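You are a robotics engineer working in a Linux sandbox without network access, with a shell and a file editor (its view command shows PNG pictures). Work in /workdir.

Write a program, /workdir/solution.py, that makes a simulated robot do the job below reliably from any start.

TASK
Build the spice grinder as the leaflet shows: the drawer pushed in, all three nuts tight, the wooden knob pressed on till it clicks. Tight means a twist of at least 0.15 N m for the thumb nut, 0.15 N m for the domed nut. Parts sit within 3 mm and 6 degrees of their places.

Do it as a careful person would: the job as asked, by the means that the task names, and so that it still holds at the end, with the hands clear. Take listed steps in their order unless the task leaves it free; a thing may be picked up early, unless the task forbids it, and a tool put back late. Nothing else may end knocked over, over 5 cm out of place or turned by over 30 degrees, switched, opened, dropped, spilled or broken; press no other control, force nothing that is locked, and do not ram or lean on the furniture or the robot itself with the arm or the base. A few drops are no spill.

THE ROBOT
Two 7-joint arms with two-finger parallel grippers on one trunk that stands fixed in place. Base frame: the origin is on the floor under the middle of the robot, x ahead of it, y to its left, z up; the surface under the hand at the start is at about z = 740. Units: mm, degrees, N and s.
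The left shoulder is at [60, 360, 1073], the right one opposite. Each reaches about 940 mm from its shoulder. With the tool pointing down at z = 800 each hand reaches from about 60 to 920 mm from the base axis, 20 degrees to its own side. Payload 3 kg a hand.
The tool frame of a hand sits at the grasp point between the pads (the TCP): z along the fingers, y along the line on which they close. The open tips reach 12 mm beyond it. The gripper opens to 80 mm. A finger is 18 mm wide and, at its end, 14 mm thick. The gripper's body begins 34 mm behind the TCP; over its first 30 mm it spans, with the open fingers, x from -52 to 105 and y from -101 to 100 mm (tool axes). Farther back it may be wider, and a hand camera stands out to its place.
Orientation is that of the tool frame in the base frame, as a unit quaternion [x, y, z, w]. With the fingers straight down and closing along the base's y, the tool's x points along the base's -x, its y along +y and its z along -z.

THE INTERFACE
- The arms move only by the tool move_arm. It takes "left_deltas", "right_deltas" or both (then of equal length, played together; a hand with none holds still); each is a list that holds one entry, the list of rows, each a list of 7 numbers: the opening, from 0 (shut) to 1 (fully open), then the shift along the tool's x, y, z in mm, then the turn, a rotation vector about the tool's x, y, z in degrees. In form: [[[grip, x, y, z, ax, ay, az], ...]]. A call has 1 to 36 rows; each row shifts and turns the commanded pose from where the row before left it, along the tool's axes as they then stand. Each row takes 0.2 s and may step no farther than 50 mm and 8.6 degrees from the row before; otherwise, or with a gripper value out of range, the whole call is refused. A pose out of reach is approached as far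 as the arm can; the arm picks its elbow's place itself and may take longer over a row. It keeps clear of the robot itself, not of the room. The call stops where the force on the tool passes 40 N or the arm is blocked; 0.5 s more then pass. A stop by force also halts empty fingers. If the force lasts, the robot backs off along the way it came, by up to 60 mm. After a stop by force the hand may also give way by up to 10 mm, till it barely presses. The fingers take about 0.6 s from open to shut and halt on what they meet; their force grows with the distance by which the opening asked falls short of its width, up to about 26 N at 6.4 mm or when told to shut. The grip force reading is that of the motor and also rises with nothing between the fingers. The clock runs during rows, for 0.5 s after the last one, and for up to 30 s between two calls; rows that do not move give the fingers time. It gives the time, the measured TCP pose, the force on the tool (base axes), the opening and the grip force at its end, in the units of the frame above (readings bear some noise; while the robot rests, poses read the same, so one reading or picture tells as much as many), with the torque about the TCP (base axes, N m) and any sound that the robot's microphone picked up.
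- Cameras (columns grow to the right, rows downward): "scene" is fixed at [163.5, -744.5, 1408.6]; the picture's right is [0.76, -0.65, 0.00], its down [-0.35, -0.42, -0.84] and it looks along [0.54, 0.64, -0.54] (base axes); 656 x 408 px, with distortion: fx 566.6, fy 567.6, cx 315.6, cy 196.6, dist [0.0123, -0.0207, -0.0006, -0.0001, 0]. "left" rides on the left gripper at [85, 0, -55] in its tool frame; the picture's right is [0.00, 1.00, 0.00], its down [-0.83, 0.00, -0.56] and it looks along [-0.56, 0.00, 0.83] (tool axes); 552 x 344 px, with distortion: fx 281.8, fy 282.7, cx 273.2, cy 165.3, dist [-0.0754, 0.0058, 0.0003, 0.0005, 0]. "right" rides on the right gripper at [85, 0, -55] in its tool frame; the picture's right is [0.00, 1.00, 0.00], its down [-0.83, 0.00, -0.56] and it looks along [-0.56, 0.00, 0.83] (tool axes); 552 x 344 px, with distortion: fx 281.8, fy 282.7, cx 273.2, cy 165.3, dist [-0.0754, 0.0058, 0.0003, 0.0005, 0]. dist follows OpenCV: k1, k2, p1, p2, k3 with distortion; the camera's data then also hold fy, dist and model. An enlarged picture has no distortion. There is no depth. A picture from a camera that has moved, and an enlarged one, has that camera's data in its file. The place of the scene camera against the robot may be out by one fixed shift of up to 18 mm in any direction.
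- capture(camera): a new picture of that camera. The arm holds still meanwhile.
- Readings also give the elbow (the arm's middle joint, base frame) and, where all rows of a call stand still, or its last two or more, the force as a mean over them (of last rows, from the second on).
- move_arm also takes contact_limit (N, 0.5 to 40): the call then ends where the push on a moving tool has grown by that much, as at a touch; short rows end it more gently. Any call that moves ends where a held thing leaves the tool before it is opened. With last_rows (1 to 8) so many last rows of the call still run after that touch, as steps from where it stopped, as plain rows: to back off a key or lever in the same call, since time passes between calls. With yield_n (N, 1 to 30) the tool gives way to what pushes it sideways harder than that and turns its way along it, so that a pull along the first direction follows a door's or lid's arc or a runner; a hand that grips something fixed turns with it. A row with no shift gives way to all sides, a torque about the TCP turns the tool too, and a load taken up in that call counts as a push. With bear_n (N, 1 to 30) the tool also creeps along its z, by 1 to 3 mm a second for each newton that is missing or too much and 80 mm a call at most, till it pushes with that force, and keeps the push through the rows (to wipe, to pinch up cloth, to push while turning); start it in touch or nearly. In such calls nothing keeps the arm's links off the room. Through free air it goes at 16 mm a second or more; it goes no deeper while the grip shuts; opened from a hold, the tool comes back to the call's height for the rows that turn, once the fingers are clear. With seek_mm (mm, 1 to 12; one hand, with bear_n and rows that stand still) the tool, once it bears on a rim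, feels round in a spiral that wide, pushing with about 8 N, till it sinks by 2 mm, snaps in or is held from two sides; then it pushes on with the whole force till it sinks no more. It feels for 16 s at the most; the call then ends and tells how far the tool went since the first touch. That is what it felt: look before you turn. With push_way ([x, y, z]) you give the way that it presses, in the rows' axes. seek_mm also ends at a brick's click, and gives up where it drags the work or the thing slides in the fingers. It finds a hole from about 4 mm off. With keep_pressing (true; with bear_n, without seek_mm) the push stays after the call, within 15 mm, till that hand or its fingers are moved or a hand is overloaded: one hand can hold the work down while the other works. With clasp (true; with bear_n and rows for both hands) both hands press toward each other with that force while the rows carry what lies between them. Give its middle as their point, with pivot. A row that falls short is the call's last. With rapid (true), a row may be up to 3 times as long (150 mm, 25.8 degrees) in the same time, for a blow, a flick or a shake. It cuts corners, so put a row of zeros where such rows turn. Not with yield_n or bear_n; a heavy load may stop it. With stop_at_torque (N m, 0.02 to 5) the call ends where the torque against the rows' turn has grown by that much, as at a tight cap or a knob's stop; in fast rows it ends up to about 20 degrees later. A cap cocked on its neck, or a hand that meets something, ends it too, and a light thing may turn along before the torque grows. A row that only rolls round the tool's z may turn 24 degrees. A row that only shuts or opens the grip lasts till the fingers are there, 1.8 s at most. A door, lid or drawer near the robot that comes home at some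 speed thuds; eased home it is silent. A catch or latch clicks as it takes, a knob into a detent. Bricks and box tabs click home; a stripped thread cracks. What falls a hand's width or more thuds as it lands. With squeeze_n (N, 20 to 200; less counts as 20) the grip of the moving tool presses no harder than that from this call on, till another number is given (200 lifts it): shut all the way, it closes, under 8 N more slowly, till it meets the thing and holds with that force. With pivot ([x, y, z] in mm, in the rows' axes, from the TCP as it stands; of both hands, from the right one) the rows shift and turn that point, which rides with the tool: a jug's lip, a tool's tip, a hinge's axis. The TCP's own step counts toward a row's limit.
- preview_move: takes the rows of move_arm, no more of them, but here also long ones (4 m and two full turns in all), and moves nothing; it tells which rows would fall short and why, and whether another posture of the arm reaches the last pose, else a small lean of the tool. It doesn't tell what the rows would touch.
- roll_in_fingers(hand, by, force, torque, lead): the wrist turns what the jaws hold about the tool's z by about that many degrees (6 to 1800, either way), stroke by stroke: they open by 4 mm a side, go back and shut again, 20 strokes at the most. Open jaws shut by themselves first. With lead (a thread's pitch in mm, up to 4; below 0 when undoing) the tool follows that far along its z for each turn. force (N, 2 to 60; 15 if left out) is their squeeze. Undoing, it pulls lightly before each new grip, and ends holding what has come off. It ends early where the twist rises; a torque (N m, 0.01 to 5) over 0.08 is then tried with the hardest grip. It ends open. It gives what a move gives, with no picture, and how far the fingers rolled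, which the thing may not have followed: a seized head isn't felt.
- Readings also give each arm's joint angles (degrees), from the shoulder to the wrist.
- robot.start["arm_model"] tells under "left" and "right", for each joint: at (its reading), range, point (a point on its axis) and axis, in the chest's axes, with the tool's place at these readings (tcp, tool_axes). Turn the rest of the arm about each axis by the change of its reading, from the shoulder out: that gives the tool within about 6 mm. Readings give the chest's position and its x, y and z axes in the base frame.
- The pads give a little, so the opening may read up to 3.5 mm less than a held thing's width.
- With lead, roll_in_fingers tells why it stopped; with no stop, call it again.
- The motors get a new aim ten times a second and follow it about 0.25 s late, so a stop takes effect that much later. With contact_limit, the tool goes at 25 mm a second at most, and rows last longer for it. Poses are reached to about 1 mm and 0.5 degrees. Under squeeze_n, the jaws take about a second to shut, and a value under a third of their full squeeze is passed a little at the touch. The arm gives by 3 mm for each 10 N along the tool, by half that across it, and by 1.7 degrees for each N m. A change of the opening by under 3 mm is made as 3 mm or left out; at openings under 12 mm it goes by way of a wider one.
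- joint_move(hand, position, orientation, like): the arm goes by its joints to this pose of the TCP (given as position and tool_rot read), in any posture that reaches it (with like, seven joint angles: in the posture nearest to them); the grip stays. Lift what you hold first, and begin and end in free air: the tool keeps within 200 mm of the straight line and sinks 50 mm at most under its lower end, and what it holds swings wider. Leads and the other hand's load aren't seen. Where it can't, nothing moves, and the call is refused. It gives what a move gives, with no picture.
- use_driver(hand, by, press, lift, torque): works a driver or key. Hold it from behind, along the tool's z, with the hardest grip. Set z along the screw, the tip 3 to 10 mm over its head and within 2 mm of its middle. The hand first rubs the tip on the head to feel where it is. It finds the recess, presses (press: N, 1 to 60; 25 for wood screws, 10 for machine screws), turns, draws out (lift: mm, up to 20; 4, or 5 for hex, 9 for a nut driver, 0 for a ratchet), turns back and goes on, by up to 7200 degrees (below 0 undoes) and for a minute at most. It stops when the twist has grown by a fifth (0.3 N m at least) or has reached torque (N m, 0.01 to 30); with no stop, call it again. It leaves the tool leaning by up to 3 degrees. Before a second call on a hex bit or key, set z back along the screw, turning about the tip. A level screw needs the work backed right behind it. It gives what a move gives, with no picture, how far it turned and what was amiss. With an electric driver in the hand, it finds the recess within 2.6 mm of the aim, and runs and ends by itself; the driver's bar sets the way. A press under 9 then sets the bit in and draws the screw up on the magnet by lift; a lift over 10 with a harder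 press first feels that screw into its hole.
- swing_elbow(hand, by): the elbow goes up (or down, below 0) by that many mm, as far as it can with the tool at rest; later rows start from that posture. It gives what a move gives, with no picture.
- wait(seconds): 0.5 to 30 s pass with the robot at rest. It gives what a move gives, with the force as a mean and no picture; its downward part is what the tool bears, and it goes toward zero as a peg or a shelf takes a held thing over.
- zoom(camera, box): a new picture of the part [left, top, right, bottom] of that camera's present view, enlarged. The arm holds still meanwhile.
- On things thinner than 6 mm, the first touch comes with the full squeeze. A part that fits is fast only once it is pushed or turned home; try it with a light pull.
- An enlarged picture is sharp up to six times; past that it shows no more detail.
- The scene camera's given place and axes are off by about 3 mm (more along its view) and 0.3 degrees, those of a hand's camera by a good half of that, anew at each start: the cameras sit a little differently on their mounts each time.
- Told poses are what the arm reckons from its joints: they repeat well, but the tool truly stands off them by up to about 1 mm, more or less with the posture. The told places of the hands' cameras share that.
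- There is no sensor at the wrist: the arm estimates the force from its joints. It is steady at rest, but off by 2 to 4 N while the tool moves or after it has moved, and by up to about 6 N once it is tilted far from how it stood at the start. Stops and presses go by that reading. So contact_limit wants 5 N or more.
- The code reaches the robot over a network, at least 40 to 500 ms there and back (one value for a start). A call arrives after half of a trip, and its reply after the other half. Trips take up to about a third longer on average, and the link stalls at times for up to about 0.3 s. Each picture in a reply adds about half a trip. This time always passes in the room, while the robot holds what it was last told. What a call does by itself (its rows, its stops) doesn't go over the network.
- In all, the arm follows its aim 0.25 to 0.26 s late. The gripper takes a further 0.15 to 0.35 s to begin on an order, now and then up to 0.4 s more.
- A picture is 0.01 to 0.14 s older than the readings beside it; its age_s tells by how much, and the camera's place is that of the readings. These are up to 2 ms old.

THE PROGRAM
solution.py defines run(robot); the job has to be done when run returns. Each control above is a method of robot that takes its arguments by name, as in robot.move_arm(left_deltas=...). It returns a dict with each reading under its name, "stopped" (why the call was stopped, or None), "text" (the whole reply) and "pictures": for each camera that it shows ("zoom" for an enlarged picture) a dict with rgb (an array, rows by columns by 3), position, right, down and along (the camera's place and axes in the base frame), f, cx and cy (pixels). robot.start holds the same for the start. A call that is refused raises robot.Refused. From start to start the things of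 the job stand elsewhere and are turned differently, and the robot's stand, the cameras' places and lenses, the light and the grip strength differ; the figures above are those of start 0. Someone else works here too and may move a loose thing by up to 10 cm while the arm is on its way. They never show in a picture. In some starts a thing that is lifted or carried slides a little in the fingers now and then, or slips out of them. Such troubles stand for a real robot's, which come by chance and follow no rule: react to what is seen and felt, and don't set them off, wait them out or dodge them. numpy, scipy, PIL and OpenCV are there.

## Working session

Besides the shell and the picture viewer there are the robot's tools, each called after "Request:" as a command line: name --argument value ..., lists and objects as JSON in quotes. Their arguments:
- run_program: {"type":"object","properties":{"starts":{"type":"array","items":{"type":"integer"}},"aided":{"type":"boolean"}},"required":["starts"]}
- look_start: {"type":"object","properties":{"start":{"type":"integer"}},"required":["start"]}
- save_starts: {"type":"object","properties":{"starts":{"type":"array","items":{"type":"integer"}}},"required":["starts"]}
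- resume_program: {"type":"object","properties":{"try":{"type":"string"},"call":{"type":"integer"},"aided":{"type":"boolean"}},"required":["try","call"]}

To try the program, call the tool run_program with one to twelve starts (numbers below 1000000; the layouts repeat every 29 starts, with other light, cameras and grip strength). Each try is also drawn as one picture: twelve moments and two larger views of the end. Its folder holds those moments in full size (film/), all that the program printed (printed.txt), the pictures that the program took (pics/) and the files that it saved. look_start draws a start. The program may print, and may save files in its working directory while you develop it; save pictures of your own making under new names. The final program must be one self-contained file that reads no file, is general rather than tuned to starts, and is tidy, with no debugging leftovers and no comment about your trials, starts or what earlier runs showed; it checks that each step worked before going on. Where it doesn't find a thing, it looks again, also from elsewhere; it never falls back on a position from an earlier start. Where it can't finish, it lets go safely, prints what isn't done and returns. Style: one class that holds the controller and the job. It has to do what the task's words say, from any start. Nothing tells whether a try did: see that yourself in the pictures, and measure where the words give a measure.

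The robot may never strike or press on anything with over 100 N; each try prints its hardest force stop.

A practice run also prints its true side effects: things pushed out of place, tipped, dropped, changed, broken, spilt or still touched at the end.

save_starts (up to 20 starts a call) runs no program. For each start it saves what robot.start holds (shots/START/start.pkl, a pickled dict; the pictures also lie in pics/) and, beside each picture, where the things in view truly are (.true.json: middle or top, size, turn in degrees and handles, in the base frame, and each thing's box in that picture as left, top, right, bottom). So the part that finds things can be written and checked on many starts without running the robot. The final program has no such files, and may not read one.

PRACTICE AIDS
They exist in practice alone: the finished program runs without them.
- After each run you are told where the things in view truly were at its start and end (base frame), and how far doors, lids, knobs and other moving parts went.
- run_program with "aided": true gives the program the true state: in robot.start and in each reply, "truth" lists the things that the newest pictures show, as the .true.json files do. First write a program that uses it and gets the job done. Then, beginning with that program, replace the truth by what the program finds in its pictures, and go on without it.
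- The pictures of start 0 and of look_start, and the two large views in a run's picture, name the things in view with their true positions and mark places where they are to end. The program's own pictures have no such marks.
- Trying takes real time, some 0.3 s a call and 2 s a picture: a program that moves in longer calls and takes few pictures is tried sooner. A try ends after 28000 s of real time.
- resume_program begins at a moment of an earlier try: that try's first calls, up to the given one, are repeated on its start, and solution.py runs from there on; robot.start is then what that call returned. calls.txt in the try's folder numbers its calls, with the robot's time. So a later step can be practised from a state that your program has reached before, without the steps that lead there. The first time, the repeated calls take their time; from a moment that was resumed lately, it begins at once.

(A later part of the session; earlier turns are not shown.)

```bash
cd /workdir && sed -n 140,549p src/60_robot.py
```

```text
        return self.points(self.load and self.load["name"]) if self.loose else np.zeros((0, 3))

    def carried(self, hand):
        """The solids of what a hand holds, in its tool frame."""
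        if self.load and self.load["hand"] == hand:
            return placed(SOLIDS[self.load["name"]], inv(self.load["grasp"]))
        return []

    # ------------------------------------------------------------ paths

    def courses(self, hand, goal, floor, margin):
        """Ways over the table to above the goal, the best first. A load is kept low."""
        start, load = self.tool(hand), self.carried(hand)
        solids = PALM + finger_solids(self.gap(hand) if load else 80)
        shape = np.vstack([surface_points(s, 14) for s in solids] + [surface_points(s, 6) for s in load])
        heights = height_map(self.obstacles(), margin)
        first, last = at_height(start, 0), at_height(goal, 0)
        vias = [[(560, np.clip((start[1, 3] + goal[1, 3]) / 2, -350, 350), 0)], []]
        if load:
            vias += [[carry(turn(z=angle), (radius, 0, 0)) + place[:3, 3]] for angle in range(0, 360, 45)
                     for radius, place in ((150, last), (170, (first + last) / 2))]
        else:
            floor = max(floor, min(start[2, 3], goal[2, 3]))
        options = []
        for via, long_way in itertools.product(vias, (False, True)):
            poses = [first] + between(first, last, 20 if load else 30, long_way, via)
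            needed = np.maximum(clear_heights(heights, shape, poses), floor)
            needed = ndimage.maximum_filter1d(needed, 3)
            needed = ndimage.grey_closing(needed, 5) if load else np.minimum(
                np.maximum.accumulate(needed), np.maximum.accumulate(needed[::-1])[::-1])
            risk = len(poses) + (needed - needed.min()).sum() / 30 + 99 * long_way
            if load:
                places = np.array(poses)[:, :3, 3]
                over_case = np.abs(carry(inv(self.loose["case"]), places)[:, :2]).max(axis=1) < 75
                near_edge = (places[:, 0] < 390) | (np.abs(places[:, 1]) > 480)
                risk += 6 * np.count_nonzero(over_case | near_edge)
            options.append((risk, [at_height(pose, z) for pose, z in zip(poses, needed)]))
        return [course for _, course in sorted(options, key=lambda option: option[0])]

    def route(self, hand, goal, floor):
        """A path up, across and down to the goal that is in reach and clear of things.

        Failing a roomy one, it may pass close by things, and through the wrist's stretched posture.
        """
        start, load, points = self.tool(hand), self.carried(hand), self.obstacles()
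        closing = PALM + finger_solids(self.gap(hand) if load else self.opening[hand])
        for roomy in (True, False):
            courses = self.courses(hand, goal, floor, 14 if roomy else 4)
            for extra, course in itertools.product((0, 40, 90), courses):
                stops = [raised(pose, extra + self.headroom * roomy) for pose in course]
                stops[0] = at_height(start, max(start[2, 3], stops[0][2, 3]))
                stops[-1] = at_height(goal, max(goal[2, 3], stops[-1][2, 3]))
                legs = [between(a, b, 25 if load else 45) for a, b in zip([start] + stops, stops + [goal])
                        if not np.allclose(a, b, atol=0.01)]
                path = [pose for leg in legs for pose in leg] or [goal]
                if (self.arm_follows(hand, np.array([start, *path]), points, roomy)
                        and clearances(closing, between(stops[-1], goal, 15), points).min() > 1):
                    return path
        raise RuntimeError(f"there is no free path for the {hand} hand")

    def arm_follows(self, hand, path, points, roomy):
        """Whether an arm can follow a path from its first pose, and keep its forearm off things."""
        joints, room = solve_arm(self.arms[hand], path)
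        away = norm(path[:, :2, 3] - path[0, :2, 3], axis=1) > 1
        away[-1] = True
        jumps = np.diff(joints[1:] if roomy else joints[1:, 4] + joints[1:, 6], axis=0)
        if room[away].min() <= 1 or np.abs(jumps).max(initial=0) >= 60:
            return False
        things, table = forearm_clearance(self.arms[hand], joints, points)
        wanted = np.min([things[end] + 0.3 * norm(path[:, :2, 3] - path[end, :2, 3], axis=1)
                         for end in (0, -1)], axis=0)
        return np.minimum(things - roomy * np.clip(wanted - 4, 0, 40), table)[away].min() > 0

    def travel(self, hand, goal, floor=HIGH):
        """Go by a free path. Where the elbow sinks aside on the way, it is raised again."""
        path = self.route(hand, goal, floor)
        for first in range(0, len(path), 8):
            if not self.follow(hand, path[first:first + 8]):
                self.headroom += 50
                raise RuntimeError(f"the {hand} hand was stopped on its way")
            elbow = self.drift(hand)[0]
            if norm(elbow) > 80 and elbow[2] < -3:
                self.call("swing_elbow", hand=hand, by=float(2 - elbow[2]))

    def drift(self, hand):
        """How far the elbow and the joints are from the posture that the plans reckon with."""
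        joints = solve_arm(self.arms[hand], [self.tool(hand)])[0]
        elbow = arm_posture(self.arms[hand], joints)[2][3, 0]
        return self.reading[hand + "_elbow"] - elbow, self.reading[hand + "_joint angles"] - joints[0]

    def contorted(self, hand):
        elbow, joints = self.drift(hand)
        return norm(elbow) > 110 or np.abs(joints).max() > 80

    def stand_by(self, *hands):
        """Take hands out of the way, and give their arms their easy posture back."""
        for hand in hands:
            pose = STANDBY[hand]
            if norm(self.tool(hand)[:3, 3] - pose[:3, 3]) > 20:
                self.travel(hand, pose)
            if self.contorted(hand):
                self.straighten(hand)

    def escape(self, hand):
        """Bring back a hand that has no ordinary way left: up and in, then by its joints."""
        for inward in (0, 40, 80):
            tool = self.tool(hand)
            if tool[2, 3] < HIGH + 60:
                home = (self.arms[hand]["point"][0] - tool[:3, 3]) * (1, 1, 0)
                self.move(hand, shift(*inward * home / norm(home)) @ at_height(tool, HIGH + 90), step=20)
        place, points = self.tool(hand)[:3, 3], self.obstacles()
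        near = points[norm(points[:, :2] - place[:2], axis=1) < 300]
        if place[2] > min(HIGH + 30, near[:, 2].max(initial=TABLE_Z + 40) + 90):
            self.straighten(hand)

    def straighten(self, hand):
        pose = STANDBY[hand]
        self.call("joint_move", hand=hand, position=pose[:3, 3].tolist(),
                  orientation=Rotation.from_matrix(pose[:3, :3]).as_quat().tolist(),
                  like=solve_arm(self.arms[hand], [pose])[0][0].tolist())

    def make_way(self, hand, *idle):
        """Get ready to work with one hand."""
        self.stand_by(*[other for other in idle if other != hand])
        if self.contorted(hand):
            self.stand_by(hand)

    def strain(self, hand, poses, opening, points, twist=0):
        """How awkward each tool pose is to get into along the tool; infinite where it can't be."""
        poses, fingers, costs = np.array(poses), finger_solids(opening), np.full(len(poses), np.inf)
        good = np.flatnonzero((lowest(fingers, poses) > 0.8) & (lowest(PALM, poses) > 3.5))
        if len(good):
            changes = [np.eye(4), shift(z=-45)] + [turn(z=twist * k / 2) for k in (-2, -1, 1, 2) if twist]
            joints, room = solve_arm(self.arms[hand], np.vstack([poses[good] @ change for change in changes]))
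            room = room.reshape(-1, len(good)).min(axis=0)
            good, joints, room = good[room > 4], joints[:len(good)][room > 4], room[room > 4]
        if len(good):
            poses = poses[good]
            things, table = forearm_clearance(self.arms[hand], joints, points)
            bulk = np.min([clearances(swept(PALM, 45), poses, points), lowest(PALM, poses),
                           things - self.reserve, table], axis=0)
            tips = clearances(swept(fingers, 45), poses, points)
            cost = (np.maximum(0, 15 - bulk) ** 2 / 12 + np.maximum(0, 8 - tips) ** 2 / 6
                    + np.maximum(0, 25 - room) / 3 + np.maximum(0, 45 - things) / 8
                    + [abs(heading_of(p)) / 90 for p in poses])
            for failed in [pose for owner, pose in self.mishaps if owner == hand]:
                apart = norm((poses - failed)[:, :3] @ ((50, 0), (0, 0), (0, -50), (1, 1)), axis=(1, 2))
                cost += np.maximum(0, 15 - apart / 3)
            costs[good] = np.where((bulk > 3.5) & (tips > 1.0), cost, np.inf)
        return costs

    def takers(self, name, ways):
        """The (cost, hand, hold) in which a part can be taken, roughly from the easiest on."""
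        pose, points = self.pose_of(name), self.points(name)
        step = 2 if is_tipped(pose) else 4
        for level in sorted({way["cost"] // step for way in ways}):
            options = []
            for hand, side in zip(HANDS, (pose[1, 3], -pose[1, 3])):
                for opening in {way["opening"] for way in ways} if side > -190 else ():
                    alike = [w for w in ways if (w["opening"], w["cost"] // step) == (opening, level)]
                    tools = [pose @ way["taken"] for way in alike]
                    costs = self.strain(hand, tools, opening, points) if tools else ()
                    options += [(cost + way["cost"] - min(side, 100) / 40, hand, way)
                                for cost, way in zip(costs, alike) if cost < np.inf]
            yield level * step, sorted(options, key=lambda option: option[0])[:16]

    def plan(self, name, goals, purpose):
        """The best hand, hold and goal for taking a part to one of the goals, or None."""
        if not goals or self.covered(name):
            return None
        pose, points = self.pose_of(name), self.points(name)
        known, twist = {}, 50 * ((name, purpose) == ("crank", "fit"))
        changes = [np.eye(4)] + [shift(x=85)] * ((name, purpose) == ("drawer", "fit"))
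        best, choice, least = np.inf, None, min(extra for _, extra in goals)
        for level, options in self.takers(name, holds(name, pose, purpose)):
            for cost, hand, way in options:
                if cost + least + 1 >= best:
                    break
                targets = [goal @ way["grasp"] for goal, _ in goals]
                drops = np.clip(1.5 - lowest(finger_solids(0), targets), 0, 6) * is_tipped(pose)
                targets = [raised(target, drop) for target, drop in zip(targets, drops)]
                keys = [(hand, *np.round(target[:3], 2).flat) for target in targets]
                fresh = [k for k, key in enumerate(keys) if key not in known]
                if fresh:
                    costs = sum(self.strain(hand, [targets[k] @ change for k in fresh],
                                            way["width"] + 9, points, twist) for change in changes)
                    known.update(zip([keys[k] for k in fresh], costs))
                for (goal, extra), key, target, drop in zip(goals, keys, targets, drops):
                    swing = abs(wrap(heading_of(target) - heading_of(pose @ way["taken"])))
                    total = cost + extra + known[key] + swing / 120 + drop
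                    if total < best:
                        best, choice = total, (hand, way, goal)
            if best < level + least + 6:
                break
        return choice

    # ------------------------------------------------------------ seeing

    def view_of(self, hand, picture):
        tool = self.tool(hand)
        return dict(rgb=np.ascontiguousarray(picture["rgb"], np.uint8),
                    camera=tool @ self.camera_fix.get(hand, CAMERA_MOUNT), tool=tool, hand=hand,
                    fx=picture["f"], fy=picture.get("fy", picture["f"]), cx=picture["cx"],
                    cy=picture["cy"], dist=picture.get("dist", [0.0] * 5),
                    table=self.table_colour.get(hand), tints=TINTS if self.lenient else (),
                    hands=placed(finger_solids(self.gap(hand)), tool))

    def look(self, hand, around=None):
        """A view from a hand's camera; enlarged round some points, if they are given."""
        if around is None:
            self.lens[hand] = self.call("capture", camera=hand)["pictures"][hand]
            return self.view_of(hand, self.lens[hand])
        whole = self.view_of(hand, self.lens[hand])
        size = np.array(whole["rgb"].shape[1::-1])
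        pixels = np.clip(project(whole, around)[0], 0, size)
        half = size / 2 * np.clip(((np.ptp(pixels, axis=0) + 36) / size).max(), 1 / 5, 1)
        middle = np.clip((pixels.min(axis=0) + pixels.max(axis=0)) / 2, half, size - half)
        box = [int(value) for value in (*(middle - half), *(middle + half))]
        return self.view_of(hand, self.call("zoom", camera=hand, box=box)["pictures"]["zoom"])

    def look_at(self, hand, name):
        return self.look(hand, carry(self.pose_of(name), cloud(name)))

    def calibrate(self, views):
        """Find how each camera truly sits, from the open fingers in its views."""
        for hand in HANDS:
            own = [view for view in views if view["hand"] == hand]
            in_tool = [dict(view, camera=CAMERA_MOUNT, hands=[]) for view in own]
            offset, found = fit_pose(OPEN_PADS, np.eye(4), in_tool, [], (3, 3, 3, 0.01, 0.01, 0.01), 9)
            if found < 0.4:
                raise RuntimeError(f"the {hand} camera does not show its fingers")
            self.camera_fix[hand], self.table_colour[hand] = inv(offset) @ CAMERA_MOUNT, table_colour(own)
            for view in own:
                view.update(camera=view["tool"] @ self.camera_fix[hand], table=self.table_colour[hand])

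    def sweep(self, stations):
        """Views of the table from both hands, from other places after each search in vain."""
        views, aside = [], shift(*SIDESTEPS[self.misses % len(SIDESTEPS)])
        for number, (x, lean, *sides) in enumerate(stations):
            goals = {hand: shift(x, y, 1020) @ aside @ DOWN @ turn(y=lean) for hand, y in zip(HANDS, sides)}
            if number == 0:
                for hand in sorted(HANDS, key=lambda h: -abs(goals[h][1, 3])):
                    self.travel(hand, goals[hand], floor=1020)
            else:
                rows = {hand: self.rows(hand, between(self.tool(hand), goals[hand])) for hand in HANDS}
                count = max(map(len, rows.values())) + 1
                self.call("move_arm", **{
                    hand + "_deltas": [own + [own[0][:1] + [0.0] * 6] * (count - len(own))]
                    for hand, own in rows.items()})
            for hand in HANDS:
                views.append(self.look(hand))
                views[-1]["hands"] += placed(self.carried(hand), self.tool(hand))
        return views

    def match(self, name, pose, views, known):
        """A thing's pose refined from a guess, and how well the views bear it out."""
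        solids, spread = self.body(name), (3, 3, 1, 0.5, 0.5, 10 if is_tipped(pose) else 4)
        if name == "crank":
            spread = (3, 3, 3, 3, 3, 4)
        pose, edges = fit_pose(solids, pose, views, known, spread, 8)
        colours = colour_share(solids, pose, views, known)
        return grounded(name, pose), (2 * edges + colours) * (min(edges, colours) > 0.27)

    def search(self, name, views, known, wall, ways):
        """Poses in separate places on the table where a thing seems to lie, the likeliest first."""
        allowed = GRID[..., 0] < (wall - 70 if name == "leaflet" else min(wall - 20, FARTHEST))
        layer, options, poses = layer_maker(views, known), [], []
        count = 12 if name == "leaflet" else 6 if self.lenient else 3
        for lie, yaws in ways:
            for score, guess in candidates(layer, self.body(name), lie, yaws, allowed, count):
                pose, likeness = self.match(name, guess, views, known) if score > 0.27 else (None, 0)
                options += [(score + likeness, pose)] if likeness else []
        for _, pose in sorted(options, key=lambda option: -option[0]):
            if all(norm((pose - other)[:2, 3]) > 40 for other in poses):
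                poses.append(pose)
        return poses[:3]

    def inspect(self, name):
        """Look closely from two sides at a part that may lie any way; tells whether it is there."""
        points = carry(self.loose[name], cloud(name))
        middle = (points.min(axis=0) + points.max(axis=0)) / 2
        hand, others, views = HANDS[int(middle[1] < 0)], self.solids(name), []
        poses = [shift(*middle[:2], HIGH) @ turn(z=heading) @ DOWN @ shift(x=ahead)
                 for heading in range(-60, 61, 30) for ahead in (40, 150)]
        poses = [pose for pose, room in zip(poses, solve_arm(self.arms[hand], poses)[1])
                 if room > 8 and not hidden(middle[None], (pose @ CAMERA_MOUNT)[:3, 3], others)[0]]
        if not poses:
            return True
        self.make_way(hand, *HANDS)
        around = middle + (points - middle) * (1 + 40 / np.ptp(points, axis=0).max())
        for pose in (poses[0], poses[-1]):
            self.travel(hand, pose)
            views.append(self.look(hand, around))
        pose = self.likeliest_lie(name, views, middle) if is_round(name) else self.loose[name]
        for spread in ((3, 3, 1, 1, 1, 4), (1, 1, 2, 5, 5, 2)):
            pose = fit_pose(SOLIDS[name], pose, views, others, spread, 8)[0]
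        self.loose[name] = grounded(name, pose)
        return any(self.measure(name, [view], (2, 2, 1, 1, 1, 2), 6) is not None for view in views)

    def review(self, name):
        """Make sure how a part lies; if it is gone from its place, search for it."""
        if not self.inspect(name):
            del self.loose[name]
            self.survey()

    def likeliest_lie(self, name, views, middle):
        """Try every way in which a round part may lie near a place, against each view by itself."""
        solids, others, options = SOLIDS[name], self.solids(name), []
        layer, near = layer_maker(views, others), norm(GRID - middle[:2], axis=-1) < 30
        for lie, yaw in [(lie, yaw) for lie, yaws in lies(name) for yaw in yaws]:
            (_, pose), tally = candidates(layer, solids, lie, [yaw], near, 1)[0], 0.0
            for view in views:
                pose = fit_pose(solids, pose, [view], others, (3, 3, 0.5, 1, 1, 8), 8)[0]
                tally += edge_tally(placed(solids, pose), view, others)
            options.append((tally, pose))
        return max(options, key=lambda option: option[0])[1]

    def survey(self):
        """Find everything that lies on the table, from further places where need be."""
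        missing = [name for name in SEARCH_ORDER if name not in self.fitted
                   and not (self.load and self.load["name"] == name)]
        views, known = [], []
        for stations in SURVEYS:
            any_way = bool(self.loose)
            views += self.sweep(stations)
            if len(self.camera_fix) < len(HANDS):
                self.calibrate(views)
            wall = wall_distance(views)
            for name in [name for name in missing if name in self.loose]:
                guess = grounded(name, self.loose[name])
                pose, likeness = self.match(name, guess, views, self.solids(name, *self.fitted))
                if likeness:
                    self.loose[name] = pose
                    known += placed(self.body(name), pose)
                    missing.remove(name)
            for name in list(missing):
                for pose in self.search(name, views, known, wall, lies(name)[:None if any_way else 1]):
                    self.loose[name] = self.facing(pose, views) if name == "case" else pose
                    if not (any_way and name in SEATS) or self.inspect(name):
                        known += placed(self.body(name), self.loose[name])
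                        missing.remove(name)
                        break
                    del self.loose[name]
            if not missing:
                break
        if "crank" in self.fitted:
            self.find_crank(views)
        self.misses = self.misses + 1 if missing else 0
        if missing and missing == [name for name in SEATS if name not in self.fitted][:1] != ["drawer"]:
            self.search_seat(missing[0])
        elif missing:
            raise RuntimeError("not found: " + ", ".join(missing))

    def facing(self, case, views):
        """The case's pose, turned so that its opening is on the side where it shows dark."""
        if "drawer" in self.fitted:
            return case @ turn(z=180 * (case[:2, 0] @ self.loose["case"][:2, 0] < 0))
        face = np.array([(x, -58.3, z) for x in range(-35, 36, 5) for z in range(20, 52, 5)])
        closed = [dict(solid, holes=()) for solid in placed(SOLIDS["case"], case)]
        for stations in (SURVEYS[1], None):
            darkness = [colour_votes(views, "black", points, closed).sum()
                        - colour_votes(views, "dark wood", points, closed).sum()
                        for points in (carry(case, face), carry(case @ turn(z=180), face))]
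            if abs(darkness[0] - darkness[1]) > 0.4 * len(face) or stations is None:
                return case @ turn(z=180 * np.argmax(darkness))
            views = views + self.sweep(stations)

    def measure(self, name, views, spread, reach, guesses=(), axes=np.eye(4), least=0.33, enough=0.62):
        """The pose of a part near one of the guesses, or None if it is not seen.

        At least a share of its edges must be found; once enough are, further guesses are left untried.
        """
        others, pose, edges = self.solids(name), None, -1.0
        for guess in guesses or [self.pose_of(name)]:
            fit = fit_pose(SOLIDS[name], guess, views, others, spread, reach, axes)
            if fit[1] > edges + 0.02:
                pose, edges = fit
            if edges > enough:
                break
        colours = colour_share(SOLIDS[name], pose, views, others)
        return pose if edges > least and edges + colours > least + 0.37 else None

    def relocate(self, name, view):
        """Measure a part on the table anew; it may lie flat or be propped up."""
        spread = (3, 3, 0.8, 0.3, 0.3, 5 if is_tipped(self.loose[name]) else 2)
        if name == "crank":
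            spread = (3, 3, 2, 4, 4, 2)
        guesses = [shift(x, y) @ self.loose[name] for x, y in itertools.product((0, -8, 8), repeat=2)]
        pose = self.measure(name, [view], spread, 7, guesses, enough=0.5)
        if pose is None:
            raise RuntimeError(f"the {name} is not where it was")
        self.loose[name] = grounded(name, pose)

    def check_grip(self, stopped):
        self.load["stops"] += "passed its limit" in str(stopped)
        if "left the tool" in str(stopped) or self.gap(self.load["hand"]) < self.load["width"] / 2:
            name, self.load = self.load["name"], None
            if name != "case":
                del self.loose[name]
            raise RuntimeError(f"the {name} slipped out of the fingers")

    def check_load(self):
        """Measure how the part lies in the fingers; tells whether it is still held well."""
        hand, name = self.load["hand"], self.load["name"]
        view, tool = self.look_at(hand, name), self.tool(hand)
        guesses = [tool @ shift(z=slide) @ inv(self.load["grasp"]) for slide in (0, 6, 12, -6)]
        pose = self.measure(name, [view], (2, 0.2, 2, 0.7, 4, 0.7), 7, guesses, tool, least=0.41)
        if pose is not None:
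            self.load["grasp"] = inv(pose) @ tool
        return pose is not None and abs(self.gap(hand) - self.load["width"]) < 3
```

```bash
cd /workdir && sed -n 1,57p src/70_job.py; echo ......; sed -n 130,470p src/70_job.py
```

```text
    def check_neighbours(self, name, view):
        """Stop if something that should show near a part is gone from its place."""
        for other in self.loose:
            if norm(self.loose[other][:2, 3] - self.loose[name][:2, 3]) < 170:
                solids = placed(SOLIDS[other], self.loose[other])
                colour = main_colour(solids)
                points = np.vstack([surface_points(s, 2) for s in solids if s["colour"] == colour])
                votes = colour_votes([view], colour, points, self.solids())
                if len(votes) > 0.15 * len(points) and votes.mean() < 0.15:
                    raise RuntimeError(f"the {other} has been moved")

    # ------------------------------------------------------------ taking and putting down

    def pick(self, name, hand, way):
        self.make_way(hand, *HANDS)
        self.opening[hand] = way["opening"]
        before = self.loose[name] @ way["taken"] @ shift(z=-45)
        self.wanted, self.approach = name, (hand, self.loose[name] @ way["taken"])
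        self.travel(hand, at_height(before, HIGH))
        self.check_neighbours(name, self.look(hand))
        self.travel(hand, before, floor=0)
        self.relocate(name, self.look_at(hand, name))
        grasp = self.loose[name] @ way["taken"]
        self.close_in(hand, grasp)
        self.set_opening(hand, 0)
        if not way["least"] < self.gap(hand) < way["width"] + min(4.0, way["width"] / 2):
            self.set_opening(hand, way["opening"])
            self.withdraw(hand, 45)
            raise RuntimeError(f"the fingers missed the {name}")
        self.load = dict(hand=hand, name=name, grasp=way["grasp"], width=self.gap(hand), stops=0)
        if name != "case":
            self.move(hand, raised(self.tool(hand), 18), step=6)

    def let_go(self):
        """Open the fingers and draw them back; returns where the part was left."""
        hand, name = self.load["hand"], self.load["name"]
        pose = self.pose_of(name)
        self.set_opening(hand, self.gap(hand) + 9)
        self.load, self.loose[name] = None, pose
        self.withdraw(hand, 45)
        return pose

    def put_down(self, goal):
        """Set the part in hand on the table; one that is not upright may roll or topple."""
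        hand, name = self.load["hand"], self.load["name"]
        self.travel(hand, raised(goal, 18) @ self.load["grasp"], floor=0)
        depth = 2 if self.check_load() else 18
        self.settle(hand, raised(goal, 12) @ self.load["grasp"])
        tips = lowest(finger_solids(self.gap(hand) + 9), [goal @ self.load["grasp"]])[0]
        self.move(hand, raised(goal, max(-depth, 0.5 - tips)) @ self.load["grasp"], step=3, contact_limit=6)
        left = self.let_go()
        if tilt_of(goal) < 1:
            self.loose[name] = on_table(*left[:2, 3], yaw_of(left))
        else:
            self.loose[name] = settled(name, goal)
            self.review(name)

......
    def covered(self, name):
        """Whether another part lies on a part; where the crank overlaps one, it is the crank."""
        lifted = raised(self.loose[name], 7)
        points = self.points(name, *self.fitted, "case", "rest")
        return name != "crank" and clearances(SOLIDS[name], [lifted], points)[0] < -0.5

    def neighbour(self, name):
        """The nearest small part beside a given one."""
        own = cKDTree(carry(self.loose[name], cloud(name)))
        gaps = {other: own.query(carry(pose, cloud(other)))[0].min()
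                for other, pose in self.loose.items() if other in SEATS and other != name}
        if min(gaps.values(), default=np.inf) > 90:
            raise RuntimeError(f"the {name} is out of reach")
        return min(gaps, key=gaps.get)

    @contextlib.contextmanager
    def imagined(self):
        """Moves that are thought out in here leave the known places as they were."""
        saved = dict(self.loose), dict(self.fitted), self.reserve
        try:
            yield
        finally:
            self.loose, self.fitted, self.reserve = saved

    def seats(self, name):
        """The poses in the case's frame in which a part may be fitted."""
        if name == "crank":
            return self.crank_seats()
        seat = levelled(self.fitted["crank"] @ shift(THROW, 0, 8)) if name == "knob" else SEATS[name][0]
        if name == "drawer":
            return [seat @ shift(y=-48)]
        return [seat @ turn(z=yaw) for yaw in range(0, 360, 15 if is_round(name) else 180)]

    def plan_fitting(self, name):
        return self.plan(name, [(self.loose["case"] @ seat, 0) for seat in self.seats(name)], "fit")

    def places_aside(self, name, case):
        return [place for spot in self.free_places(name, case)[:8] for place in spot]

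    def places_to_fit_from(self, name, case):
        places = []
        for spot in self.free_places(name, case):
            for group in [spot] if is_round(name) else [[place] for place in spot]:
                with self.imagined():
                    self.loose[name] = group[0][0]
                    places += group if self.plan_fitting(name) else []
            if len(places) >= 5 * len(spot):
                break
        return places

    def places_to_lie(self, name, case, tilts):
        """Places to let a tipped part go at. One that stays tipped is best taken by its top."""
        places = []
        for spot, tilt in itertools.product(self.free_places(name, case, True)[:5], tilts):
            lie = resting(name, tilt)
            rest = tilt_of(settled(name, lie))
            for place, cost in spot:
                top = carry(place, (120, 0, 0)) - case[:3, 3]
                awkward = 5 + rest / 12 + 3 * place[0, 0] + max(0, 230 - norm(top)) / 8
                places.append((place @ lie, cost + abs(tilt - rest) / 4 + awkward * (rest > 1)))
        return places

    def think_move(self, name, places, case, may_clear=True):
        """Moves that bring a part to one of places(name, case), after what hems it in.

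        A tipped part that cannot be stood up there is stood up part way, or else brought nearer.
        """
        moves, pose = [], self.loose[name]
        for _ in range(3 if may_clear else 1):
            choice = self.plan(name, places(name, case), "move")
            for tilts, purpose in ((better_tilts(name, pose), "move"), ([tilt_of(pose)], "fetch")
                                   ) if is_round(name) and is_tipped(pose) else ():
                choice = choice or self.plan(name, self.places_to_lie(name, case, tilts), purpose)
            if choice:
                self.loose[name] = settled(name, choice[2])
                return moves + [(name, *choice)]
            if may_clear:
                moves += self.think_move(self.neighbour(name), self.places_aside, case, False)
        raise RuntimeError(f"the {name} cannot be taken")

    def think_slide(self, station):
        """Moves that bring the case to a station, changing the hold where one won't do."""
        path, moves = [self.loose["case"], *table_path(self.loose["case"], station, 25, 8)], []
        while len(path) > 1:
            points, options = self.points("case"), []
            for _, takers in self.takers("case", holds("case", path[0], "move")):
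                for cost, hand, way in takers:
                    costs = self.strain(hand, [p @ way["taken"] for p in path], way["opening"], points)
                    count = np.argmax(np.append(costs, np.inf))
                    options.append((cost + costs[:count].max(initial=0) - 30 * count, count, hand, way))
            _, count, hand, way = min(options, key=lambda option: option[0], default=[0] * 4)
            if count < 2 or len(moves) > 2:
                raise RuntimeError("the case cannot be brought there")
            path = path[count - 1:]
            self.loose["case"] = path[0]
            moves.append(("case", hand, way, path[0]))
        return moves

    def think_push(self, station):
        """The move that pushes the case straight to a station."""
        case = on_table(*self.loose["case"][:2, 3], yaw_of(station))
        x, y, _ = carry(inv(case), station[:3, 3])
        side = round(np.degrees(np.arctan2(y, x))) % 360
        pushes = [turn(z=side) @ shift(-WALLS[side] - 4, 0, height) @ DOWN @ turn(y=-lean) @ shift(9, 0, -12)
                  for lean, height in ((32, 30), (48, 55))]
        costs = 0
        for pose in [case, *table_path(case, station, 40, 90)]:
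            self.loose["case"] = pose
            costs = np.maximum(costs, [self.strain(hand, [pose @ push for push in pushes], 80, self.points())
                                       for hand in HANDS])
        if costs.min() == np.inf:
            raise RuntimeError("the case cannot be pushed there")
        hand, push = np.unravel_index(costs.argmin(), costs.shape)
        return [("case", HANDS[hand], pushes[push], station)]

    def think_drag(self, name):
        """The hand, its pose and the way for dragging a part to where it can be taken."""
        pose, points = self.loose[name], self.points(name)
        own, others = carry(pose, cloud(name)), cKDTree(points[points[:, 2] < TABLE_Z + 50, :2])
        stances = [turn(z=heading) @ DOWN @ turn(y=lean) @ shift(9 * np.sign(lean), 0, -12)
                   for heading in range(0, 360, 30) for lean in (-20, 20, 40, 55)]
        for length, angle in itertools.product(range(50, 201, 50), range(0, 360, 30)):
            way = carry(turn(z=angle), (length, 0, 0))
            steps = np.linspace(0, way, length // 10 + 1)
            if others.query((own + steps[1:, None])[..., :2])[0].min() < 4 or (own + way)[:, 0].min() < 390:
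                continue
            aim = own.mean(axis=0) + 30 * UP - 4 * way / length
            touches = shift(*own[np.argmin(norm(own - aim, axis=1))]) @ stances
            costs = np.array([sum(self.strain(hand, [shift(*step) @ touch for touch in touches], 0, points)
                                  for step in steps[::5]) for hand in HANDS])
            with self.imagined(), contextlib.suppress(RuntimeError):
                self.loose[name] = shift(*way) @ pose
                if costs.min() < np.inf and self.think_fitting(name):
                    hand, touch = np.unravel_index(costs.argmin(), costs.shape)
                    return HANDS[hand], touches[touch], way
        raise RuntimeError(f"the {name} is out of reach")

    def think_fitting(self, name):
        """The moves that make a part ready to be fitted, and the plan for fitting it."""
        moves = []
        for _ in range(6):
            choice = self.plan_fitting(name)
            if choice:
                return moves, choice
            moves += self.think_move(name, self.places_to_fit_from, self.loose["case"])
        raise RuntimeError(f"no hold was found for the {name}")

    def carry_out(self, moves):
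        """Make moves, up to one whose outcome calls for a new plan."""
        for name, hand, way, goal in moves:
            if name == "case" and self.fitted:
                self.push_case(hand, way, goal)
                return
            self.pick(name, hand, way)
            (self.slide_case if name == "case" else self.put_down)(goal)
            if tilt_of(goal) > 1:
                return

    def make_ready(self, name):
        """Bring a part to where it can be fitted from; returns the hand, hold and seat for that."""
        for _ in range(9):
            try:
                with self.imagined():
                    moves, (hand, way, goal) = self.think_fitting(name)
            except RuntimeError:
                self.set_free(name)
                continue
            if not moves:
                return hand, way, inv(self.loose["case"]) @ goal
            self.carry_out(moves)
        raise RuntimeError(f"the {name} cannot be made ready")

    def set_free(self, name):
        """Where no hand can get round a part, move the case away from it, or else drag the part."""
        try:
            moves = self.think_station()
        except RuntimeError:
            self.drag(name, *self.think_drag(name))
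        else:
            self.carry_out(moves)

    def take(self, name):
        """Pick a part up in a hold that can fit it; returns the seat that it is to go to."""
        hand, way, seat = self.make_ready(name)
        self.pick(name, hand, way)
        return seat

    def in_the_way(self, case):
        """The things that would hinder bringing the case to a pose, or the work there.

        A case that is pushed straight needs no more room than it passes over.
        """
        names, drawer = [], self.loose.keys() & {"drawer"}
        for lane, group in ((False, drawer), (bool(drawer), self.loose.keys() - {"case", "drawer"})):
            points = {name: carry(self.loose[name], cloud(name)[::9]) for name in group}
            owners = np.repeat(list(points), [len(own) for own in points.values()])
            points = np.vstack([np.zeros((0, 3)), *points.values()])
            slack = 7 * (case is self.loose["case"])
            if self.fitted:
                slack = np.where(np.isin(owners, list(SEATS)), 17, 6)[:, None]
            for room in self.kept_free(case, lane)[bool(self.fitted):]:
                names += owners[inside(room, carry(inv(room["frame"]), points), slack)].tolist()
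        return sorted(set(names))

    def stations(self):
        """Poses for the case, handiest first, each with the parts that lie in its way."""
        now = self.loose["case"]
        if self.fitted:
            poses = [on_table(*carry(now @ turn(z=side), (way, 0, 0))[:2], yaw_of(now))
                     for side in WALLS for way in (45, 85, 125, 165, 205)]
            poses = [pose for pose in poses if 490 < pose[0, 3] < 745 and abs(pose[1, 3]) < 220]
        else:
            poses = [on_table(x, y, yaw) for x, y, yaw in itertools.product(
                range(560, 701, 20), range(-80, 101, 20), range(-195, 16, 15))]
        if 550 < now[0, 3] < 710 and abs(now[1, 3]) < 110 and now[1, 0] < 0.4:
            poses.append(now)
        options = []
        for pose in poses:
            names = self.in_the_way(pose)
            if not {"leaflet", "rest"} & set(names):
                cost = (7 * len(names) + 10 * (pose is not now) + norm(pose[:2, 3] - now[:2, 3]) / 80
                        + norm(pose[:2, 3] - (610, 0)) / 20 + abs(wrap(yaw_of(pose) + 90)) / 100
                        + abs(wrap(yaw_of(pose) - yaw_of(now))) / 60)
                options.append((cost, pose, names))
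        tried = []
        for _, pose, names in sorted(options, key=lambda option: option[0]):
            if all(norm((inv(pose) @ other - np.eye(4)) @ (0, 80, 0, 1)) > 35 for other in tried):
                tried.append(pose)
                yield pose, names

    def rehearse(self, reserve):
        """Think the building through; returns the first part that could not be fitted.

        The forearms are to keep some reserve from things meanwhile.
        """
        self.reserve = reserve
        for name in [name for name in SEATS if name not in self.fitted]:
            try:
                self.think_fitting(name)
            except RuntimeError:
                return name
            self.fitted[name] = SEATS[name][0]
            del self.loose[name]
        return None

    def think_station(self):
        """Moves that bring the case where the hands can work, and parts where they can get them."""
        stations = list(itertools.islice(self.stations(), 40))
        for reserve, (station, first) in [*zip([25] * 12, stations), *zip([0] * 40, stations)]:
            first = list(first)
            while len(set(first)) == len(first):
                with self.imagined():
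                    try:
                        moves = [move for name in first
                                 for move in self.think_move(name, self.places_aside, station)]
                        if station is not self.loose["case"]:
                            moves += (self.think_push if self.fitted else self.think_slide)(station)
                    except RuntimeError:
                        break
                    first.append(self.rehearse(reserve))
                if first[-1] is None:
                    return moves
        raise RuntimeError("there is no room to work on the case")

    # ------------------------------------------------------------ the steps

    def station_case(self):
        for _ in range(8):
            moves = self.think_station()
            if not moves:
                return
            self.carry_out(moves)

    def check_case(self, hand, slewed=False):
        """Measure the case from where a hand is, which may have slewed it; returns the view."""
        view, case, grip = self.look(hand), self.loose["case"], shift(*self.tool(hand)[:3, 3])
        guesses = [grip @ turn(z=angle) @ inv(grip) @ on_table(*case[:2, 3], yaw_of(case))
                   for angle in (sorted(range(-18, 19, 3), key=abs) if slewed else (0,))]
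        case = self.measure("case", [view], (2, 2, 1, 0.25, 0.25, 1), 6 + 3 * slewed, guesses)
        if case is None:
            raise RuntimeError("the case is not where it was")
        self.loose["case"] = case
        return view

    def check_hold(self):
        """Stop if the part in hand has shifted; it is then taken to hang lower than it did."""
        if not self.check_load():
            self.load["grasp"] = self.load["grasp"] @ shift(z=-12)
            raise RuntimeError(f"the {self.load['name']} has shifted in the fingers")

    def aim(self, name, seat):
        """Measure the case and the part in hand; returns the pose the part is to reach."""
        hand = self.load["hand"]
        view = self.check_case(hand)
        self.check_hold()
        goal = self.loose["case"] @ seat
        if name in GUIDES:
            guide, point = GUIDES[name]
            if name == "knob" and not self.find_crank([view, self.look_at(hand, guide)]):
                raise RuntimeError("the crank is not seen")
            close = self.look(hand, carry(self.pose_of(guide) @ shift(*point), SURROUNDINGS))
            pose = self.measure(guide, [view, close], (0.4, 0.4, 0.5, 0.3, 0.3, 0.5), 3)
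            goal[:2, 3] = carry(self.pose_of(guide) if pose is None else pose, point)[:2]
        return goal

    def bear_down(self, hand, poses, force, **options):
        """Move through poses while pressing straight down."""
        down = [float(value) for value in -self.tool(hand)[2, :3]]
        self.follow(hand, poses, bear_n=force, push_way=down, **options)

    def lower(self, name, seat, slack):
        """Lower the part in hand on to its seat, until it is no more than slack above it."""
        hand, entry = self.load["hand"], SEATS[name][1] - seat[2, 3]
        top = self.points(*self.loose.keys() - {"case"}, name)[:, 2].max() - TABLE_Z - seat[2, 3]
        goal = self.loose["case"] @ seat
        self.travel(hand, raised(goal, max(top, entry) + 12) @ self.load["grasp"], floor=0)
        if top > entry + 10:
            goal = self.aim(name, seat)
            self.settle(hand, raised(goal, top + 8) @ self.load["grasp"])

        def left():
            return self.pose_of(name)[2, 3] - goal[2, 3]

        def astray():
            return norm(self.pose_of(name)[:2, 3] - goal[:2, 3]) > 4

        # The knob would tip in the fingers if it were dragged about, so it is set down anew.
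        for x, y in PECKS if name == "knob" else [(0, 0)] * 3:
            for _ in range(3):
                self.move(hand, raised(goal, entry + 8) @ self.load["grasp"], step=10)
                goal = self.aim(name, seat)
                if not astray():
                    break
            grasp = self.load["grasp"] @ shift(x, y)
            self.settle(hand, raised(goal, entry + 2.5) @ grasp)
            depth = 6 if name == "knob" else 2
            if self.move(hand, raised(goal, -depth) @ grasp, step=3, contact_limit=6) and name == "knob":
                raise RuntimeError("the knob has not met its pin")
            for options in ({}, dict(seek_mm=4)):
                if left() > slack and name != "knob":
                    self.bear_down(hand, [self.tool(hand)] * 4, 9, **options)
```

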